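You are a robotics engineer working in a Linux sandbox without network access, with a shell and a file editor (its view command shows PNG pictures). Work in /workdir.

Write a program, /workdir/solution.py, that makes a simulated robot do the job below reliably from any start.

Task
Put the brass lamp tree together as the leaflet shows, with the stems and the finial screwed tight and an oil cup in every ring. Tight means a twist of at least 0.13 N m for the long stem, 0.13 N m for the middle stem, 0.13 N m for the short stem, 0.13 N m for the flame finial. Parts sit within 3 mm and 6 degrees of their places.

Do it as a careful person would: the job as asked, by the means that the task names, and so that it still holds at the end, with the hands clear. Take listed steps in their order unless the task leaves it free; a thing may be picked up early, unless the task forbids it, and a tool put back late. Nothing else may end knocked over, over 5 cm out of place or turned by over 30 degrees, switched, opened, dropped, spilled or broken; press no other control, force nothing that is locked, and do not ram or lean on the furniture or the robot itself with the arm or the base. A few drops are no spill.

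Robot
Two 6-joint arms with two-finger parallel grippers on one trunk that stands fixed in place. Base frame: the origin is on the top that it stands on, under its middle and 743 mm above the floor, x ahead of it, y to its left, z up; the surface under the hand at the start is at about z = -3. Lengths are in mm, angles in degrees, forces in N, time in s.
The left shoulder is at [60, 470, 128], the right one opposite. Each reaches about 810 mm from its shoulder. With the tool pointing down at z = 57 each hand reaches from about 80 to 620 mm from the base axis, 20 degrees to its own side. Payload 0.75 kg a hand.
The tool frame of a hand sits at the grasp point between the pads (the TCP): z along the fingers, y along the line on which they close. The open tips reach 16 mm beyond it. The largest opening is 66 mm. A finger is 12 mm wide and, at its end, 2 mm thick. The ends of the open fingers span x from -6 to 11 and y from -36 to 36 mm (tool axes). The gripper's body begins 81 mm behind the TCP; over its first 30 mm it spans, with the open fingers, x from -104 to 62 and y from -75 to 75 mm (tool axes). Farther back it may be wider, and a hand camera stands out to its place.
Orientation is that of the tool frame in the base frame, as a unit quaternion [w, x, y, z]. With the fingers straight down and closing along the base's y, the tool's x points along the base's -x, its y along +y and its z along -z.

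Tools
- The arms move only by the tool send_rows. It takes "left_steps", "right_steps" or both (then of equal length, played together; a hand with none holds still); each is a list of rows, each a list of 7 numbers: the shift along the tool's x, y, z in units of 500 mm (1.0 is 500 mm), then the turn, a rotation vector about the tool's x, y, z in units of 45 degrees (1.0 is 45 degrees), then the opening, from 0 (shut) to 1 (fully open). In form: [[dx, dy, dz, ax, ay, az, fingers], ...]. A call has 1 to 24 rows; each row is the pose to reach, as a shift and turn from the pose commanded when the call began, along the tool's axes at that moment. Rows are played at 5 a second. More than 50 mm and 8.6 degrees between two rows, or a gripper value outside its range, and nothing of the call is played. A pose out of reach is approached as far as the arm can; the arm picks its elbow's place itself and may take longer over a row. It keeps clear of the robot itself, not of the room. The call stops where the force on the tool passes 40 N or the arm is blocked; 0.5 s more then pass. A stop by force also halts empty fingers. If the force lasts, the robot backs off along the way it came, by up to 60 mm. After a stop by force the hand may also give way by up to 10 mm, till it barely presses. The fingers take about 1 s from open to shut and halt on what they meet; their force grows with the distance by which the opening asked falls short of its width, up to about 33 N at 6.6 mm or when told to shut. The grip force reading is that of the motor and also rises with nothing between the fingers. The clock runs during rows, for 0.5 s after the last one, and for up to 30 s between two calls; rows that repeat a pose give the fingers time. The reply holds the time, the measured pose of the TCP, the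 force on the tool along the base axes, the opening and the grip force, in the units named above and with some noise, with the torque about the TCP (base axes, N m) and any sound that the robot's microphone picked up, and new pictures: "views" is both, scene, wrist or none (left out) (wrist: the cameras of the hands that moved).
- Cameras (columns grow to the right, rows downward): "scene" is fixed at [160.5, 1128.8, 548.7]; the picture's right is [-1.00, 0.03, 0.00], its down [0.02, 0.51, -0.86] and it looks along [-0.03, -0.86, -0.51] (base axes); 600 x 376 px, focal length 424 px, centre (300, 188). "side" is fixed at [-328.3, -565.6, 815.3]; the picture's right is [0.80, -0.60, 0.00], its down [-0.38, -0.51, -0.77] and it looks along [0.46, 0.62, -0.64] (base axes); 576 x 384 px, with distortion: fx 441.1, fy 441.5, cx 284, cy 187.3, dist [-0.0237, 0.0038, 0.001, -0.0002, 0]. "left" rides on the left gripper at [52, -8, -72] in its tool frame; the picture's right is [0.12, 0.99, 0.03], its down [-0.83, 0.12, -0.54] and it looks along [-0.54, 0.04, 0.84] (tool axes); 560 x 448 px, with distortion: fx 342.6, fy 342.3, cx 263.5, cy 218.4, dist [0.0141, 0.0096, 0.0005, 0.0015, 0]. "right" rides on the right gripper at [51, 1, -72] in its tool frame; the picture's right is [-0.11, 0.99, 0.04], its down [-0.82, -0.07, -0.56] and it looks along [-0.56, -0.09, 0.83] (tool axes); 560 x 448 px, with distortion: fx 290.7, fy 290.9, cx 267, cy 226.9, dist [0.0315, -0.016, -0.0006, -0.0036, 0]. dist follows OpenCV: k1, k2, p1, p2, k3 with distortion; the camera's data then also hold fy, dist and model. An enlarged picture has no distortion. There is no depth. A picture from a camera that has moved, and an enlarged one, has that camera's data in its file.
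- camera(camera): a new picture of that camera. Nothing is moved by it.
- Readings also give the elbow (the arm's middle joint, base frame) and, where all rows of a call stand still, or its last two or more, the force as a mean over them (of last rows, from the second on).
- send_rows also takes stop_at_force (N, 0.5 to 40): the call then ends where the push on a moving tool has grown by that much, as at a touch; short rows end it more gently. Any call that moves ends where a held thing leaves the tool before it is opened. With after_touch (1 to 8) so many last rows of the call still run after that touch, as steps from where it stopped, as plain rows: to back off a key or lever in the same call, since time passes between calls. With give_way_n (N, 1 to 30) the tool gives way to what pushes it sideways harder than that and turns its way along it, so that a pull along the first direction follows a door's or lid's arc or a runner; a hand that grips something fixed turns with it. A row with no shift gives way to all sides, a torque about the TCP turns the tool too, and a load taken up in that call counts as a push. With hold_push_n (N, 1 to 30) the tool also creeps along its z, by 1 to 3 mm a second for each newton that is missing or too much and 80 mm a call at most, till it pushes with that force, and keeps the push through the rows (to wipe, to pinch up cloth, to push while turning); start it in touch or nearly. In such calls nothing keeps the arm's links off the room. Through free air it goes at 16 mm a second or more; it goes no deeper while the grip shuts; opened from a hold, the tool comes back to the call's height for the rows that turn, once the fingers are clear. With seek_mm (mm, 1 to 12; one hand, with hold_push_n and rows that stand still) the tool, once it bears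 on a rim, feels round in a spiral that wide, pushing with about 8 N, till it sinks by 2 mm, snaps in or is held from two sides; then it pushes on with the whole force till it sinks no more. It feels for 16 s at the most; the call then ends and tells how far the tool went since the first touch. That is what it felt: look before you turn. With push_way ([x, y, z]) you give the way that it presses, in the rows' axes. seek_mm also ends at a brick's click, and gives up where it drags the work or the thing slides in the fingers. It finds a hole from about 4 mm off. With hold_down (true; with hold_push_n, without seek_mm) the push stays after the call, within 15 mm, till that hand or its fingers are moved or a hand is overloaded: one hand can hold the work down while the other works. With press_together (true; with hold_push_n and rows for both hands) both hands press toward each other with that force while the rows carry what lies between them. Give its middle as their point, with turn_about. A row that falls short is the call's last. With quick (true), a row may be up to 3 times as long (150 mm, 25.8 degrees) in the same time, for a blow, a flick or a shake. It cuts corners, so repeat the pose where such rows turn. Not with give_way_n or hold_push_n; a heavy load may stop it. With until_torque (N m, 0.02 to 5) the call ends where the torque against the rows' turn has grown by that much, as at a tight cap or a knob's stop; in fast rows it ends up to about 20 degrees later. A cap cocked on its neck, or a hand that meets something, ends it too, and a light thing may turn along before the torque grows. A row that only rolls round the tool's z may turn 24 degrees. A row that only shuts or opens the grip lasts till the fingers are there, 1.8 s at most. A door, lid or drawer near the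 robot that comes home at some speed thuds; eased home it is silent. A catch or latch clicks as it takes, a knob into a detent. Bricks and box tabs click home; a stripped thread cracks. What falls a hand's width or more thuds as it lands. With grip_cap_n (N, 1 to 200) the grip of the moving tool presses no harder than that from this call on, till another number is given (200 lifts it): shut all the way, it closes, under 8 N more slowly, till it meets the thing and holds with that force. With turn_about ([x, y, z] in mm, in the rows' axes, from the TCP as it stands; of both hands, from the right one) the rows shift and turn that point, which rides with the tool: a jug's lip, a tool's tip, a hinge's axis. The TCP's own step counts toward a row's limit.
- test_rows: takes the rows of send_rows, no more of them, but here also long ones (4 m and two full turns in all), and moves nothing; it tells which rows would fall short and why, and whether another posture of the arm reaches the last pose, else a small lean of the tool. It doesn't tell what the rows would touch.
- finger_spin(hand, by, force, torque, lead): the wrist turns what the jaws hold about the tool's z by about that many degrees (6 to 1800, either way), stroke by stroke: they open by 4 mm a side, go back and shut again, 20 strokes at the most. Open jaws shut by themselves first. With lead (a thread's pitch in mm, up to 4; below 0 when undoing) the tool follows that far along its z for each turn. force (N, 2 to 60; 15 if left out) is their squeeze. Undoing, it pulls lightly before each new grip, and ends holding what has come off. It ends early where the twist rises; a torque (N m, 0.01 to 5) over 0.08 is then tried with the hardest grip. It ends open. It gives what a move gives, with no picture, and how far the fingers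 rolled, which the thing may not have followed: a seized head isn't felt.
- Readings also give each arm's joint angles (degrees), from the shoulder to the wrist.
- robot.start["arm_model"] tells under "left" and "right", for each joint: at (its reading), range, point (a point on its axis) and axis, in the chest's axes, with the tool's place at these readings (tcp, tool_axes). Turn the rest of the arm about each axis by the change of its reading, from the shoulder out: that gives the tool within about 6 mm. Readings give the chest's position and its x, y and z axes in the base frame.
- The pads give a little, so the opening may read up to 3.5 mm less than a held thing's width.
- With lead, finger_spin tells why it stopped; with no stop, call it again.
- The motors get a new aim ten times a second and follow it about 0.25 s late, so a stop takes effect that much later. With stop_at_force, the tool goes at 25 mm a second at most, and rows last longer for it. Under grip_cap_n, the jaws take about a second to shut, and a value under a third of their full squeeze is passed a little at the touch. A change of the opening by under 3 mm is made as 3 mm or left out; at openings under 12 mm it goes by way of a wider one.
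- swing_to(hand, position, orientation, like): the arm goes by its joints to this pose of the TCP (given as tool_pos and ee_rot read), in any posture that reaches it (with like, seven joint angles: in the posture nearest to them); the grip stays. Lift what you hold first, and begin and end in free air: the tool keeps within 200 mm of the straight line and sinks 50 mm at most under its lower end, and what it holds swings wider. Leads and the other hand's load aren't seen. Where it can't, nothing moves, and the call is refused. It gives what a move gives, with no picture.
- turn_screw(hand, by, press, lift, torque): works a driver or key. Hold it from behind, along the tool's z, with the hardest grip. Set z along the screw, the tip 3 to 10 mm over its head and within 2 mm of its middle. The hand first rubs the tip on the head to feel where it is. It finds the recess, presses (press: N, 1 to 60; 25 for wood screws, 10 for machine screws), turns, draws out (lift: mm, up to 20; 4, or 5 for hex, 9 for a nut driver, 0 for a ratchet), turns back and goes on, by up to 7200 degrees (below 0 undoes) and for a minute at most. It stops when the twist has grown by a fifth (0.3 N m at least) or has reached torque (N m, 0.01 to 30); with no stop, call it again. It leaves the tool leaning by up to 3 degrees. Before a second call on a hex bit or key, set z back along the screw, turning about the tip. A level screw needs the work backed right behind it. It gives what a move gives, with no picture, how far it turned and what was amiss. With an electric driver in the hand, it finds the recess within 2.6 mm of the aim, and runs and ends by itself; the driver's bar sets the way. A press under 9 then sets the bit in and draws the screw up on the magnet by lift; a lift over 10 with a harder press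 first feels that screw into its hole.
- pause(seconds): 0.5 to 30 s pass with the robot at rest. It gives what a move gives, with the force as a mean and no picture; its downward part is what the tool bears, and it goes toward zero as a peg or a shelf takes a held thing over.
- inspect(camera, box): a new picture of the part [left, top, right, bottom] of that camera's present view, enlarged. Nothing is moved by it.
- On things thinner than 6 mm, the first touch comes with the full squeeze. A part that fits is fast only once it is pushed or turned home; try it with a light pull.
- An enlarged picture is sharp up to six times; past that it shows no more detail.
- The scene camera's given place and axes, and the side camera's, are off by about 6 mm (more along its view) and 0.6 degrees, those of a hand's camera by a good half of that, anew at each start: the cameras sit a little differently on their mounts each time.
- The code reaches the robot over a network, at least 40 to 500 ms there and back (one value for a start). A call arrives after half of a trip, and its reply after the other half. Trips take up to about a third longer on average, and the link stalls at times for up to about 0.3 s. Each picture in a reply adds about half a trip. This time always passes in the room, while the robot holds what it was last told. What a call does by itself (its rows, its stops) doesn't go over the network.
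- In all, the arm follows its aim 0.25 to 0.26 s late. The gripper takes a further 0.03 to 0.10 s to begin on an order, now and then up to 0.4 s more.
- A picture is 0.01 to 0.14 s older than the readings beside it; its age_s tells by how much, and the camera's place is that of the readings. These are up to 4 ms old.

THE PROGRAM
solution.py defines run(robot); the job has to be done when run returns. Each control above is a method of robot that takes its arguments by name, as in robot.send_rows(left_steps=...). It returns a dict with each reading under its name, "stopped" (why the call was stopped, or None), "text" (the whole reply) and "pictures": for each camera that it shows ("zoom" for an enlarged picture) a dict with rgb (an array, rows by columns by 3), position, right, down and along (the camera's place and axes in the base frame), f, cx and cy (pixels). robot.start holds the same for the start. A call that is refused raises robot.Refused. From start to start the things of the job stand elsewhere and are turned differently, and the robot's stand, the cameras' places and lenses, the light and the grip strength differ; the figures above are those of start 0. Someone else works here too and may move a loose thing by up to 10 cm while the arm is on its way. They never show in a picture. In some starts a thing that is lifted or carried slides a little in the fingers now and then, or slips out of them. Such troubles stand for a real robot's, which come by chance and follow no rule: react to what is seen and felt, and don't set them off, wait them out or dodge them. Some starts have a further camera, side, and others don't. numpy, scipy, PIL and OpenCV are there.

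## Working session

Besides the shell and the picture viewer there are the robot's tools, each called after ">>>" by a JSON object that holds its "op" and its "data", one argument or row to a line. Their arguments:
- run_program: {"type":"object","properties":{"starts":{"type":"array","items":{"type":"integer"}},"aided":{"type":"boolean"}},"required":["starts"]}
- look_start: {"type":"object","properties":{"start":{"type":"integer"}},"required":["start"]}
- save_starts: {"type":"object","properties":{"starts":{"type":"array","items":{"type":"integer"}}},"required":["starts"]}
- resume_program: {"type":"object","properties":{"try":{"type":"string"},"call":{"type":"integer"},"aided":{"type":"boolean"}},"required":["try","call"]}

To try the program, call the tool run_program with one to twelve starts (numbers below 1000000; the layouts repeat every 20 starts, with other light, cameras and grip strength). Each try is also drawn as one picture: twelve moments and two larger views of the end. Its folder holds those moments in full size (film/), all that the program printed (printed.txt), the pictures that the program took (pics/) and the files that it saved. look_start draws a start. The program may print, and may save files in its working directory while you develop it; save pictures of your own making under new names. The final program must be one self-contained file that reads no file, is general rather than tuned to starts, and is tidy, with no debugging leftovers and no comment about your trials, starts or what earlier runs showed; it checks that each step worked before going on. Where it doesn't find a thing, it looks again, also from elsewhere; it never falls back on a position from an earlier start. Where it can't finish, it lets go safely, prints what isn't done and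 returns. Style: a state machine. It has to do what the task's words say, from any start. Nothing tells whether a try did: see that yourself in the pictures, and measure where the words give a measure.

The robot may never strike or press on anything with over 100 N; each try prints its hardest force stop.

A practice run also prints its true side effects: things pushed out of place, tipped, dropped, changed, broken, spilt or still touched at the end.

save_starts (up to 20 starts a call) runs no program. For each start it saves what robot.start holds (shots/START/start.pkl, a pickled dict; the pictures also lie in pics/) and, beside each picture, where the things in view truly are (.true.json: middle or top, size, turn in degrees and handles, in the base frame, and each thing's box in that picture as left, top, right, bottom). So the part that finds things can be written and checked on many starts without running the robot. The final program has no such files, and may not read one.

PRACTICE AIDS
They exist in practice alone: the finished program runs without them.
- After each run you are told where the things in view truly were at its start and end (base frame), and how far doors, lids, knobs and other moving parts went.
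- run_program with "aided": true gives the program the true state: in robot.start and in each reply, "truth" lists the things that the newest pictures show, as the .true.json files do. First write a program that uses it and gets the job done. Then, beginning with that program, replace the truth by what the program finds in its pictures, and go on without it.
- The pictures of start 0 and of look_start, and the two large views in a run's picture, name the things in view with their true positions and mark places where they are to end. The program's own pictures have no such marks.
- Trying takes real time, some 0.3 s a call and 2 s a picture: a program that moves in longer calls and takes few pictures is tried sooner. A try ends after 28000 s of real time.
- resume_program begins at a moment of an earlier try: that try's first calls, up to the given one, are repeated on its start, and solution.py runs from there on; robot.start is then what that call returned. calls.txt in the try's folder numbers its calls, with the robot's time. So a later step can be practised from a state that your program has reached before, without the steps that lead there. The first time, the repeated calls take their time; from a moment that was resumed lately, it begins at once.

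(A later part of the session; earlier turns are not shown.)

>>> {"op": "run_program", "data": {
  "starts": [5,0,1,3]
}}

```text
start 5: the program ran to its end; ended at 4207 s after 2471 calls; force stops 2, the hardest at 43 N; side effects: none; picture: runs/021_start5/film.png
truly, at the start (base frame, mm): lamp foot middle [272.0, 103.0, 37.0], turned -103.0 degrees; drip dish middle [252.0, 267.0, 6.0], turned -171.0 degrees; lamp collar middle [365.0, 54.0, 6.0], turned -11.0 degrees; large lamp cross middle [297.0, 447.0, 4.0], turned -12.0 degrees; large oil cup middle [310.0, -243.0, 12.0], turned -4.0 degrees; large oil cup middle [391.0, 652.0, 12.0], turned 80.0 degrees; large oil cup middle [106.0, -307.0, 12.0], turned -3.0 degrees; large oil cup middle [414.0, 214.0, 12.0], turned -10.0 degrees; small lamp cross middle [163.0, -77.0, 4.0], turned -96.0 degrees; small oil cup middle [304.0, -46.0, 12.0], turned 73.0 degrees; small oil cup middle [372.0, -201.0, 12.0], turned 103.0 degrees; small oil cup middle [-36.0, -79.0, 12.0], turned -48.0 degrees; small oil cup middle [105.0, -181.0, 12.0], turned -34.0 degrees; crown dish middle [167.0, -361.0, 4.0], turned -177.0 degrees; long stem middle [387.0, -115.0, 15.0], turned -25.0 degrees; middle stem middle [79.0, 68.0, 13.0], turned -116.0 degrees
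truly, at the end (base frame, mm): lamp foot middle [275.0, 106.0, 36.0], turned -105.0 degrees; drip dish middle [275.0, 106.0, 41.0], turned -157.0 degrees; lamp collar middle [275.0, 106.0, 56.0], turned 30.0 degrees; large lamp cross middle [275.0, 106.0, 136.0], turned -22.0 degrees; large oil cup middle [266.0, 25.0, 12.0], turned 169.0 degrees; large oil cup middle [353.0, 74.0, 148.0], turned 112.0 degrees; large oil cup middle [307.0, 185.0, 148.0], turned 149.0 degrees; large oil cup middle [197.0, 138.0, 148.0], turned -116.0 degrees; small lamp cross middle [275.0, 107.0, 202.0], turned -48.0 degrees; small oil cup middle [226.0, 43.0, 12.0], turned -178.0 degrees; small oil cup middle [372.0, -201.0, 12.0], turned 103.0 degrees; small oil cup middle [-36.0, -79.0, 12.0], turned -48.0 degrees; small oil cup middle [237.0, 72.0, 213.0], turned -88.0 degrees; crown dish middle [167.0, -361.0, 4.0], turned -177.0 degrees; long stem middle [275.0, 106.0, 108.0], turned -142.0 degrees; middle stem middle [275.0, 106.0, 180.0], turned -174.0 degrees

start 0: the program ran to its end; ended at 2545 s after 1490 calls; force stops 3, the hardest at 43 N; side effects: none; picture: runs/021_start0/film.png
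truly, at the start (base frame, mm): lamp foot middle [239.0, 145.0, 35.0], turned -100.0 degrees; drip dish middle [218.0, 295.0, 5.0], turned -81.0 degrees; lamp collar middle [70.0, -115.0, 5.0], turned 73.0 degrees; large lamp cross middle [278.0, 475.0, 3.0], turned -111.0 degrees; large oil cup middle [152.0, 635.0, 11.0], turned 38.0 degrees; large oil cup middle [253.0, -220.0, 11.0], turned -114.0 degrees; large oil cup middle [416.0, 515.0, 11.0], turned -126.0 degrees; large oil cup middle [366.0, -55.0, 11.0], turned -13.0 degrees; small lamp cross middle [238.0, -21.0, 3.0], turned -30.0 degrees; small oil cup middle [377.0, -304.0, 11.0], turned -123.0 degrees; small oil cup middle [427.0, 142.0, 11.0], turned 165.0 degrees; small oil cup middle [372.0, -176.0, 11.0], turned 172.0 degrees; small oil cup middle [315.0, -289.0, 11.0], turned -38.0 degrees; crown dish middle [137.0, -196.0, 3.0], turned 41.0 degrees; long stem middle [460.0, -185.0, 14.0], turned -160.0 degrees; middle stem middle [429.0, 246.0, 12.0], turned 171.0 degrees
truly, at the end (base frame, mm): lamp foot middle [239.0, 145.0, 35.0], turned -100.0 degrees; drip dish middle [218.0, 295.0, 5.0], turned -81.0 degrees; lamp collar middle [70.0, -115.0, 5.0], turned 73.0 degrees; large lamp cross middle [278.0, 475.0, 3.0], turned -111.0 degrees; large oil cup middle [152.0, 635.0, 11.0], turned 38.0 degrees; large oil cup middle [253.0, -220.0, 11.0], turned -114.0 degrees; large oil cup middle [416.0, 515.0, 11.0], turned -126.0 degrees; large oil cup middle [366.0, -55.0, 11.0], turned -13.0 degrees; small lamp cross middle [238.0, -21.0, 3.0], turned -30.0 degrees; small oil cup middle [377.0, -304.0, 11.0], turned -123.0 degrees; small oil cup middle [427.0, 142.0, 11.0], turned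 165.0 degrees; small oil cup middle [372.0, -176.0, 11.0], turned 172.0 degrees; small oil cup middle [315.0, -289.0, 11.0], turned -38.0 degrees; crown dish middle [137.0, -196.0, 3.0], turned 41.0 degrees; long stem middle [460.0, -185.0, 14.0], turned -160.0 degrees; middle stem middle [429.0, 246.0, 12.0], turned 171.0 degrees

start 1: the program ran to its end; ended at 768 s after 470 calls; force stops 0; side effects: lt large cross is still touched; picture: runs/021_start1/film.png
truly, at the start (base frame, mm): lamp foot middle [259.0, 30.0, 29.0], turned -107.0 degrees; drip dish middle [249.0, 254.0, -1.0], turned -90.0 degrees; lamp collar middle [253.0, -293.0, -1.0], turned 59.0 degrees; large lamp cross middle [256.0, 368.0, -3.0], turned -46.0 degrees; large oil cup middle [438.0, -118.0, 5.0], turned -109.0 degrees; large oil cup middle [373.0, -321.0, 5.0], turned -22.0 degrees; large oil cup middle [311.0, -437.0, 5.0], turned 39.0 degrees; large oil cup middle [396.0, 171.0, 5.0], turned 108.0 degrees; small lamp cross middle [287.0, -148.0, -3.0], turned -43.0 degrees; small oil cup middle [116.0, -203.0, 5.0], turned 59.0 degrees; small oil cup middle [175.0, 603.0, 5.0], turned 162.0 degrees; small oil cup middle [140.0, 89.0, 5.0], turned -102.0 degrees; small oil cup middle [240.0, -378.0, 5.0], turned 26.0 degrees; crown dish middle [451.0, -270.0, -3.0], turned -1.0 degrees; long stem middle [422.0, -5.0, 8.0], turned 75.0 degrees; middle stem middle [446.0, 148.0, 7.0], turned 85.0 degrees
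truly, at the end (base frame, mm): lamp foot middle [245.0, 33.0, 29.0], turned -90.0 degrees; drip dish middle [244.0, 32.0, 33.0], turned 103.0 degrees; lamp collar middle [245.0, 33.0, 48.0], turned 105.0 degrees; large lamp cross middle [225.0, 525.0, 276.0], turned 46.0 degrees; large oil cup middle [438.0, -118.0, 5.0], turned -109.0 degrees; large oil cup middle [373.0, -321.0, 5.0], turned -22.0 degrees; large oil cup middle [311.0, -437.0, 5.0], turned 39.0 degrees; large oil cup middle [396.0, 171.0, 5.0], turned 108.0 degrees; small lamp cross middle [287.0, -148.0, -3.0], turned -43.0 degrees; small oil cup middle [116.0, -203.0, 5.0], turned 59.0 degrees; small oil cup middle [175.0, 603.0, 5.0], turned 162.0 degrees; small oil cup middle [59.0, 122.0, 5.0], turned 140.0 degrees; small oil cup middle [240.0, -378.0, 5.0], turned 26.0 degrees; crown dish middle [451.0, -270.0, -3.0], turned -1.0 degrees; long stem middle [245.0, 33.0, 98.0], turned -135.0 degrees; middle stem middle [446.0, 148.0, 7.0], turned 85.0 degrees

start 3: the program ran to its end; ended at 2031 s after 1249 calls; force stops 0; side effects: none; picture: runs/021_start3/film.png
truly, at the start (base frame, mm): lamp foot middle [299.0, -88.0, 33.0], turned -94.0 degrees; drip dish middle [291.0, 57.0, 6.0], turned -104.0 degrees; lamp collar middle [307.0, -347.0, 6.0], turned -50.0 degrees; large lamp cross middle [331.0, 244.0, 4.0], turned -53.0 degrees; large oil cup middle [183.0, 80.0, 11.0], turned 16.0 degrees; large oil cup middle [434.0, -139.0, 11.0], turned -152.0 degrees; large oil cup middle [383.0, 85.0, 11.0], turned -72.0 degrees; large oil cup middle [299.0, -249.0, 11.0], turned -77.0 degrees; small lamp cross middle [102.0, -174.0, 4.0], turned 151.0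 degrees; small oil cup middle [297.0, -416.0, 11.0], turned -71.0 degrees; small oil cup middle [201.0, -299.0, 11.0], turned -131.0 degrees; small oil cup middle [432.0, -240.0, 11.0], turned 128.0 degrees; small oil cup middle [370.0, -404.0, 11.0], turned -140.0 degrees; crown dish middle [515.0, -457.0, 4.0], turned 115.0 degrees; long stem middle [386.0, -323.0, 13.0], turned 109.0 degrees; middle stem middle [404.0, -23.0, 12.0], turned -59.0 degrees
truly, at the end (base frame, mm): lamp foot middle [299.0, -89.0, 33.0], turned -95.0 degrees; drip dish middle [299.0, -88.0, 37.0], turned -162.0 degrees; lamp collar middle [299.0, -88.0, 50.0], turned -92.0 degrees; large lamp cross middle [299.0, -88.0, 121.0], turned -75.0 degrees; large oil cup middle [318.0, -160.0, 131.0], turned 26.0 degrees; large oil cup middle [371.0, -70.0, 130.0], turned 40.0 degrees; large oil cup middle [280.0, -16.0, 130.0], turned -108.0 degrees; large oil cup middle [227.0, -107.0, 130.0], turned -99.0 degrees; small lamp cross middle [300.0, -89.0, 178.0], turned 17.0 degrees; small oil cup middle [286.0, -44.0, 188.0], turned 167.0 degrees; small oil cup middle [344.0, -75.0, 188.0], turned 98.0 degrees; small oil cup middle [313.0, -133.0, 188.0], turned 63.0 degrees; small oil cup middle [255.0, -102.0, 188.0], turned -149.0 degrees; crown dish middle [515.0, -457.0, 4.0], turned 115.0 degrees; long stem middle [299.0, -89.0, 96.0], turned -72.0 degrees; middle stem middle [299.0, -89.0, 159.0], turned 175.0 degrees
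```

```bash
cd /workdir; cat > sum.sh <<'E'
#!/bin/sh
# usage: sum.sh NNN [max lines per start]
for d in /workdir/runs/$1_start*; do echo "== $(basename $d): $(grep 'CHECKPOINT' $d/dev.txt | tail -1 | cut -d' ' -f4-) $(grep 'END real' $d/dev.txt)"; grep -E "PRINT|SLID|CRASH|Error|REFUSED" $d/dev.txt | cut -c1-150 | head -${2:-6}; done
E
chmod +x sum.sh; ./sum.sh 021 12
```

```text
== 021_start0:  [1490 t2545] END real 1709.81 cpu 122.33
[90 t150] PRINT Trouble: the right arm was stopped: stopped in row 8 (right hand): the force on the tool passed its limit at 41 N (the readings are fr
[111 t193] PRINT Trouble: the right arm was stopped: stopped in row 9 (right hand): the arm was blocked (hand on something outside); the commanded pos
[112 t196] PRINT Trouble: the right arm was stopped: stopped in row 10 (right hand): the arm was blocked (hand on something outside); the commanded po
[128 t224] PRINT Trouble: the right arm was stopped: stopped in row 7 (right hand): the force on the tool passed its limit at 43 N (the readings are f
[131 t231] PRINT Trouble: the right arm was stopped: stopped in row 10 (right hand): the force on the tool passed its limit at 42 N (the readings are 
[586 t959] PRINT Trouble: not found: large cross, large cup, short stem
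[1013 t1732] PRINT Trouble: not found: large cross, large cup, short stem
[1489 t2536] PRINT Trouble: not found: large cross, large cup, short stem
[1490 t2545] PRINT Not done: foot drip dish collar long stem large cross large cup large cup large cup large cup middle stem small cross small cup sma
== 021_start1: ON 3 collar [470 t768] END real 645.89 cpu 30.04
[208 t337] SLID long stem [ 2.8 -1.   0.3  1.1  2.5  0. ]
[308 t506] PRINT Trouble: the long stem is not on its stud
[319 t528] SLID finial [ 1.1 -0.   1.1 -0.2  4.  -0.2]
[358 t593] PRINT Trouble: the lamp is not where it was
[377 t622] PRINT Trouble: the lamp is not where it was
[395 t649] PRINT Trouble: the lamp is not where it was
[414 t678] PRINT Trouble: the lamp is not where it was
[432 t706] PRINT Trouble: the lamp is not where it was
[451 t735] PRINT Trouble: the lamp is not where it was
[469 t763] PRINT Trouble: the lamp is not where it was
[470 t768] PRINT Not done: large cross large cup large cup large cup large cup middle stem small cross small cup small cup small cup small cup short s
== 021_start3: ON 15 small cup [1249 t2031] END real 1712.77 cpu 143.26
[682 t1200] PRINT Trouble: the fingers missed the short stem
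[723 t1261] PRINT Trouble: the fingers missed the short stem
[752 t1308] PRINT Trouble: the fingers missed the short stem
[870 t1472] PRINT Trouble: the fingers missed the short stem
[911 t1542] PRINT Trouble: the fingers missed the short stem
[1129 t1837] PRINT Trouble: the fingers missed the short stem
[1170 t1907] PRINT Trouble: the fingers missed the short stem
[1248 t2028] PRINT Trouble: the fingers missed the short stem
[1249 t2031] PRINT Not done: short stem crown dish finial
== 021_start5: ON 12 small cup [2471 t4207] END real 3397.23 cpu 215.14
[151 t251] PRINT Trouble: the long stem is not where it was
[317 t586] SLID large cup [-0.2  0.2  4.8 -0.6 -0.1 -0. ]
[497 t987] PRINT Trouble: the middle stem is not on its stud
[502 t1001] PRINT Trouble: the left arm was stopped: stopped in row 14 (left hand): the force on the tool passed its limit at 43 N (the readings are f
[505 t1004] PRINT Trouble: the left arm was stopped: stopped in row 4 (left hand): the force on the tool passed its limit at 42 N (the readings are fr
[553 t1100] PRINT Trouble: the small cup is not where it was
[903 t1624] PRINT Trouble: not found: small cup
[1170 t2023] PRINT Trouble: not found: small cup
[1374 t2326] PRINT Trouble: not found: small cup
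[1635 t2775] PRINT Trouble: not found: small cup
[1887 t3223] PRINT Trouble: not found: small cup
[2188 t3702] PRINT Trouble: not found: small cup
```

```bash
cd /workdir && wc -l src/*.py dev/hooks.py && ls runs | tail -8
```

```text
  102 src/a_geom.py
  106 src/b_parts.py
  166 src/c_vision.py
  197 src/d_model.py
  155 src/e_arm.py
  244 src/f_world.py
  227 src/g_plan.py
  199 src/h_hand.py
  176 src/i_job.py
  104 dev/hooks.py
 1676 total
017_start5
018_start5
019_start5
020_start5
021_start0
021_start1
021_start3
021_start5
```

```bash
cd /workdir && cat src/i_job.py
```

```text
# --------------------------------------------------------------------------------------
# The job: each state does its work and returns the next state
# --------------------------------------------------------------------------------------

# Points on the left half of the table whose views cover it; the right half mirrors them.
SURVEY = [(280, 110), (480, 110), (80, 130), (120, 290), (300, 370), (500, 370), (470, 630), (270, 620), (90, 670)]
PATIENCE = 8    # troubles with one part before the job is given up


class Job:
    def __init__(self, robot):
        self.robot, self.world = robot, World(robot)
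        self.hands = [Hand(self.world, arm) for arm in self.world.arms]
        self.hand = self.hands[0]
        self.move = None
        self.tight = set()
        self.troubles = collections.Counter()

    def run(self):
        state = self.survey
        while state:
            try:
                state = state()
            except (Trouble, self.robot.Refused) as trouble:
                print("Trouble:", trouble)
                self.troubles[len(self.world.lamp)] += 1
                count = self.troubles[len(self.world.lamp)]
                state = self.recover if count < PATIENCE else self.finish if count < PATIENCE + 2 else None

    def use(self, arm):
        """Work with this arm, the other one out of its way."""
        for hand in self.hands:
            if hand.arm is not arm:
                self.hand = hand
                hand.park()
        self.hand = self.hands[self.world.arms.index(arm)]
        return self.hand

    def survey(self):
        for arm in self.world.arms:
            arm.line(pose([*arm.here()[:2, 3] * [0.9, 1] + [0, arm.shoulder[1] / 12], 290], DOWN), 30)
        for arm in self.world.arms:
            for k, (x, y) in enumerate(SURVEY):
                if self.use(arm).look_at([x, y * np.sign(arm.shoulder[1]), 0], 400, 130 * k):
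                    self.world.scan(arm)
        return self.search

    def search(self):
        """Look for the parts that are not accounted for: where there was doubt, then everywhere."""
        world = self.world
        grid = [(x, side * y, 0) for side in (1, -1) for x, y in SURVEY]
        for k in range(60):
            world.drop_extras()
            if not world.missing():
                return self.choose if world.lamp else self.choose_site
            if not world.doubts and not grid:
                break
            point = np.array(world.doubts.pop() if world.doubts else grid.pop())
            if self.use(world.nearest_arm(point)).look_at(point, 330, 100 * k):
                world.scan(self.hand.arm, repeats=1)
            known = [each.place[:2] for each in world.things] + [point[:2]]
            world.doubts = [spot for spot in world.doubts if norm(known - spot[:2], axis=1).min() > 45]
        raise Trouble("not found: " + ", ".join(part.name for part in world.missing()))

    def choose_site(self):
        """The lamp stays where its foot is, unless no arm would reach its top there."""
        world = self.world
        world.map_ground()
        foot = next(thing for thing in world.things if thing.part is FOOT)
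        for side in (0, 120, 240):
            if self.use(world.nearest_arm(foot.place)).look_at([*foot.place[:2], 30], 220, side):
                self.hand.measure(foot)
        world.site = best_site(world, foot)
        return self.clear_way

    def clear_way(self):
        world = self.world
        foot = next(thing for thing in world.things if thing.part is FOOT)
        frame = world.frame_of(foot)
        if norm(world.site - foot.place[:2]) < 8:
            world.things.remove(foot)
            world.lamp.append(Load(FOOT, frame))
            return self.choose
        for thing in in_the_way(world, foot, world.site):
            self.move = Errand(world, thing).aside()
            return self.pick
        move = Errand(world, foot).move(foot, [Choice(0, shifted(frame, [*(world.site - foot.place[:2]), 0]))])
        self.use(move.arm).drag(move)
        return self.check

    def choose(self):
        """Find the next move towards the leaflet's next step."""
        world = self.world
        if not world.lamp:
            return self.clear_way
        if len(world.lamp) == len(LEAFLET):
            return self.finish
        part = LEAFLET[len(world.lamp)]
        for thing in world.things if part is LARGE_CROSS else ():
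            if thing.part is not part and norm(thing.place[:2] - world.site) < 240:
                errand = Errand(world, thing)
                if errand.will_be_shut_in():
                    self.move = errand.aside()
                    return self.pick
        self.move = cheapest(Errand(world, thing).towards(world.seats()) for thing in world.things if thing.part is part)
        return self.pick

    def pick(self):
        move = self.move
        if move.arm is None:
            raise Trouble("no arm can take the next part")
        hand = self.use(move.arm)
        if move.final and move.thing.part is DISH:      # the dish will hide the foot from this hand
            hand.travel(move.target @ move.grasp @ BACK_OFF @ BACK_OFF)
            hand.locate_top()
        hand.pick(move)
        return self.put_on if move.final else self.put_down

    def put_down(self):
        self.hand.set_down(self.move.target)
        return self.choose

    def put_on(self):
        hand, part, target = self.hand, self.move.thing.part, self.move.target
        if part in SCREWED:
            q = hand.arm.reach(hand.holding(target, 30))
            target = target @ pose(rotation=rz(q[5] + (125 if q[4] > 100 else 150)))
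        hand.travel(hand.holding(target, 60 if part is DISH else 30 if part in SCREWED else 42))
        if part in CUPS:
            hand.put_in_ring(target)
        else:
            hand.put_on_stud(target)
        if part in SCREWED:
            return self.screw
        hand.withdraw()
        return self.check

    def screw(self):
        self.hand.screw()
        self.tight.add(self.world.lamp[-1].part)
        self.hand.withdraw()
        return self.check

    def check(self):
        """See that the last part sits where it should."""
        world, index = self.world, len(self.world.lamp) - 1
        part, seat = world.lamp[index]
        frame = self.hand.see_on_lamp(index, 12, [10] * 6)
        if frame is None:
            world.lamp.pop()
            raise Trouble(f"the {part.name} did not stay on the lamp")
        if frame[2, 3] - seat[2, 3] > 3.5 or angle_between(frame[:3, 2], UP) > 5.5:
            world.lamp.pop()
            world.things.append(thing_at(part, frame, perched=True))
            raise Trouble(f"the {part.name} is not seated")
        return self.choose

    def recover(self):
        hand, arm, world = self.hand, self.hand.arm, self.world
        world.doubts.append(arm.here()[:3, 3] * [1, 1, 0])
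        if arm.load and arm.width > 4:
            thing = thing_at(arm.load.part, arm.here() @ arm.load.frame)
            thing.place[:2] = next(free_spots(world, thing, [arm], 1))
            hand.set_down(world.frame_of(thing))
        elif arm.opening < OPEN:
            hand.withdraw()
        return self.search

    def finish(self):
        for hand in self.hands:
            hand.park()
        print("Not done:" if len(self.world.lamp) < len(LEAFLET) else "Done.", *(p.name for p in LEAFLET[len(self.world.lamp):]))


def run(robot):
    Job(robot).run()
```

```bash
cd /workdir && cat src/h_hand.py
```

```text
# --------------------------------------------------------------------------------------
# What a hand does with the parts; each skill raises Trouble where it does not work out
# --------------------------------------------------------------------------------------

PITCH = 1.5
TIGHT = 0.18    # N m, with a margin over what the task asks
SEEN = 0.5      # least quality of a match that is made close to where the part is expected
# Where to try a hole, in mm from where it was seen, along the tool's axes.
TRIES = [(0, 0), (0, 0), (2, 0), (-2, 0), (0, 2), (0, -2), (3.5, 0), (-3.5, 0)]


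class Hand:
    def __init__(self, world, arm):
        self.world, self.arm = world, arm

    def travel(self, tool):
        self.arm.follow(Planner(self.world, self.arm).route(self.arm.reach(tool)))

    def park(self):
        rest = pose([230, 1.1 * self.arm.shoulder[1], 290], DOWN)
        if norm((self.arm.here() - rest)[:3, 3]) > 30:
            self.travel(rest)

    def look_at(self, point, distance, side):
        """Bring the camera to bear on a point; tells whether the arm can."""
        tool = Planner(self.world, self.arm).viewpoint(np.asarray(point, float), distance, side).frame
        if tool is not None:
            self.travel(tool)
        return tool is not None

    def measure(self, thing):
        """The frame of a loose part, from a close look."""
        world, arm = self.world, self.arm
        view, match = world.match(arm, thing.part, world.frame_of(thing), 14)
        if match.quality < GOOD:
            world.things.remove(thing)
            raise Trouble(f"the {thing.part.name} is not where it was")
        if thing.perch is not None:
            return world.fused(arm, view, thing.part, thing.perch, match, [10] * 6)
        world.add(arm, view.q, thing, match)
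        world.adjust()
        return world.fused(arm, view, thing.part, world.frame_of(thing), match, (10, 10, .7, .2, .2, 20))

    def see_on_lamp(self, index, distance=7, spread=(8, 8, 1.5, .2, .2, 10)):
        """The frame of a part of the lamp as it shows now, or None."""
        world = self.world
        part, frame = world.lamp[index]
        held = [(arm.load.part, arm.here() @ arm.load.frame) for arm in world.arms if arm.load]
        covers = [piece for load in world.lamp[index + 1:] + held for piece in world.pieces_of(*load)]
        view, match = world.match(self.arm, part, frame, distance, covers)
        return world.fused(self.arm, view, part, frame, match, spread) if match.quality > SEEN else None

    def locate_top(self):
        """Correct the lamp's place by the part that is to carry the next one."""
        index = self.world.top()
        frame = self.see_on_lamp(index)
        if frame is None:
            raise Trouble("the lamp is not where it was")
        self.world.correct_lamp(index, frame)

    def check_load(self):
        """See how the part lies in the fingers."""
        world, arm = self.world, self.arm
        part, frame = arm.load
        view, match = world.match(arm, part, arm.here() @ frame, 6)
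        if match.quality < SEEN:
            raise Trouble(f"the {part.name} has slipped")
        tool = arm.tool(view.q)
        arm.load = Load(part, inverse(tool) @ world.fused(arm, view, part, tool @ frame, match, [5] * 6))

    def holding(self, frame, rise=0.0):
        """The tool pose that holds the part so far above this frame."""
        return shifted(frame @ inverse(self.arm.load.frame), rise * UP)

    def height_over(self, frame):
        return (self.arm.here() @ self.arm.load.frame - frame)[2, 3]

    def clasp(self, move):
        """Shut the fingers on the thing; gives its frame."""
        world, arm, part = self.world, self.arm, move.thing.part
        width, arm.opening = move.grip.width * world.scale, OPEN
        self.travel(world.frame_of(move.thing) @ move.grasp @ BACK_OFF)
        frame = self.measure(move.thing)
        tool = frame @ move.grasp
        near = tool @ pose([0, 0, -16])
        arm.opening = min(width + (8 if part is CROWN else 16), OPEN)
        arm.line(near, 8)
        arm.settle(near, PAD, 1.2, 3)
        arm.line(tool, 5)
        arm.settle(tool, PAD, 1.2 if move.grip.lean else 0.6)
        arm.grip(0)
        world.things.remove(move.thing)
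        if abs(arm.width - width) > 3.5:
            raise Trouble(f"the fingers missed the {part.name}")
        return frame

    def pick(self, move):
        arm, frame = self.arm, self.clasp(move)
        arm.load = Load(move.thing.part, inverse(arm.here()) @ frame)
        arm.line(self.holding(frame, 45), 12)
        self.check_load()

    def withdraw(self):
        """Let go and back off."""
        arm, tool = self.arm, self.arm.here()
        arm.grip(arm.width + (8 if arm.load and arm.load.part is CROWN else 16))
        arm.load = None
        arm.line(tool @ BACK_OFF, 12)
        arm.grip(OPEN)

    def set_down(self, frame):
        arm = self.arm
        self.travel(self.holding(frame, 40))
        self.check_load()
        arm.line(self.holding(frame, 7))
        arm.line(self.holding(frame, -2), 3, pressing=True)
        thing = thing_at(arm.load.part, arm.here() @ arm.load.frame)
        self.world.things.append(thing)
        self.withdraw()
        self.measure(thing)

    def drag(self, move):
        """The foot is too heavy to lift: slide it by its stud."""
        arm, frame = self.arm, self.clasp(move)
        in_hand = inverse(arm.here()) @ frame
        way = (move.target - frame)[:3, 3] * [1, 1, 0]
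        arm.line(shifted(arm.here(), way + 10 * unit(way) + 5 * UP), 4, pressing=True)
        arm.line(arm.here(), 4)
        self.world.lamp.append(Load(FOOT, self.world.frame_of(thing_at(FOOT, arm.here() @ in_hand))))
        self.withdraw()

    def line_up(self, target, rise, miss=(0, 0)):
        """Look at the part and at the lamp, and hold the one just over its seat on the other."""
        arm = self.arm
        self.check_load()
        if arm.load.part is not DISH:
            self.locate_top()
        target = min(self.world.seats(), key=lambda seat: norm((seat.frame - target)[:3] * [20, 20, 20, 1])).frame
        over = self.holding(target, rise) @ pose([*miss, 0])
        arm.line(over, 8)
        arm.settle(over, arm.load.frame[:3, 3])
        return target

    def put_on_stud(self, target):
        world, arm, part = self.world, self.arm, self.arm.load.part
        stud = max(frame[2, 3] + world.scale * each.height for each, frame in world.lamp) - target[2, 3]
        for miss in TRIES:
            target = self.line_up(target, stud + 3, miss)
            arm.press(arm.load.frame[:3, 3], (stud - 7 - self.height_over(target)) * UP)
            if self.height_over(target) < stud - 2.2:
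                break
            arm.line(self.holding(target, stud + 18), 8)
        else:
            raise Trouble(f"the {part.name} does not go onto the stud")
        if part not in SCREWED:
            arm.line(self.holding(target, -2), 5, pressing=True)
        world.lamp.append(Load(part, target))

    def put_in_ring(self, target):
        arm = self.arm
        target = self.line_up(target, 11)
        arm.press(arm.load.frame[:3, 3], (-3 - self.height_over(target)) * UP)
        self.world.lamp.append(Load(arm.load.part, target))

    def sweep(self):
        """How far the wrist may roll either way before the camera's bracket nears the forearm."""
        return 135 if self.arm.q[4] > 100 else 160

    def regrip(self):
        """Open, roll back, and take the part at the top anew, on the wrist's axis."""
        world, arm = self.world, self.arm
        part = world.lamp[-1].part
        arm.grip(SCREWED[part].width + 14)
        arm.roll(-self.sweep(), 22)
        frame = self.see_on_lamp(len(world.lamp) - 1, 9, (8, 8, 8, .2, .2, 10))
        if frame is None:
            raise Trouble(f"the {part.name} is not on its stud")
        turn = arm.here()[:3, :3]
        middle = apply(frame, SCREWED[part].height * world.scale * UP)
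        tool = pose(middle, turn_onto(turn[:, 2], -UP) @ turn) @ pose(-ON_AXIS)
        arm.line(tool, 4)
        arm.settle(tool, ON_AXIS, 0.8, 2)
        arm.grip(0)

    def screw(self):
        """Run the part in the fingers down its thread stroke by stroke, then tighten it."""
        arm = self.arm
        arm.load = None
        for _ in range(12):
            free = arm.roll(self.sweep(), 14, until_torque=0.2)
            self.regrip()
            if not free:
                reply = arm.take(arm.robot.finger_spin(hand=arm.side, by=150, lead=PITCH, torque=TIGHT))
                if "torque asked" in (reply["stopped"] or ""):
                    return
                self.regrip()
        raise Trouble(f"the {self.world.lamp[-1].part.name} does not get tight")
```

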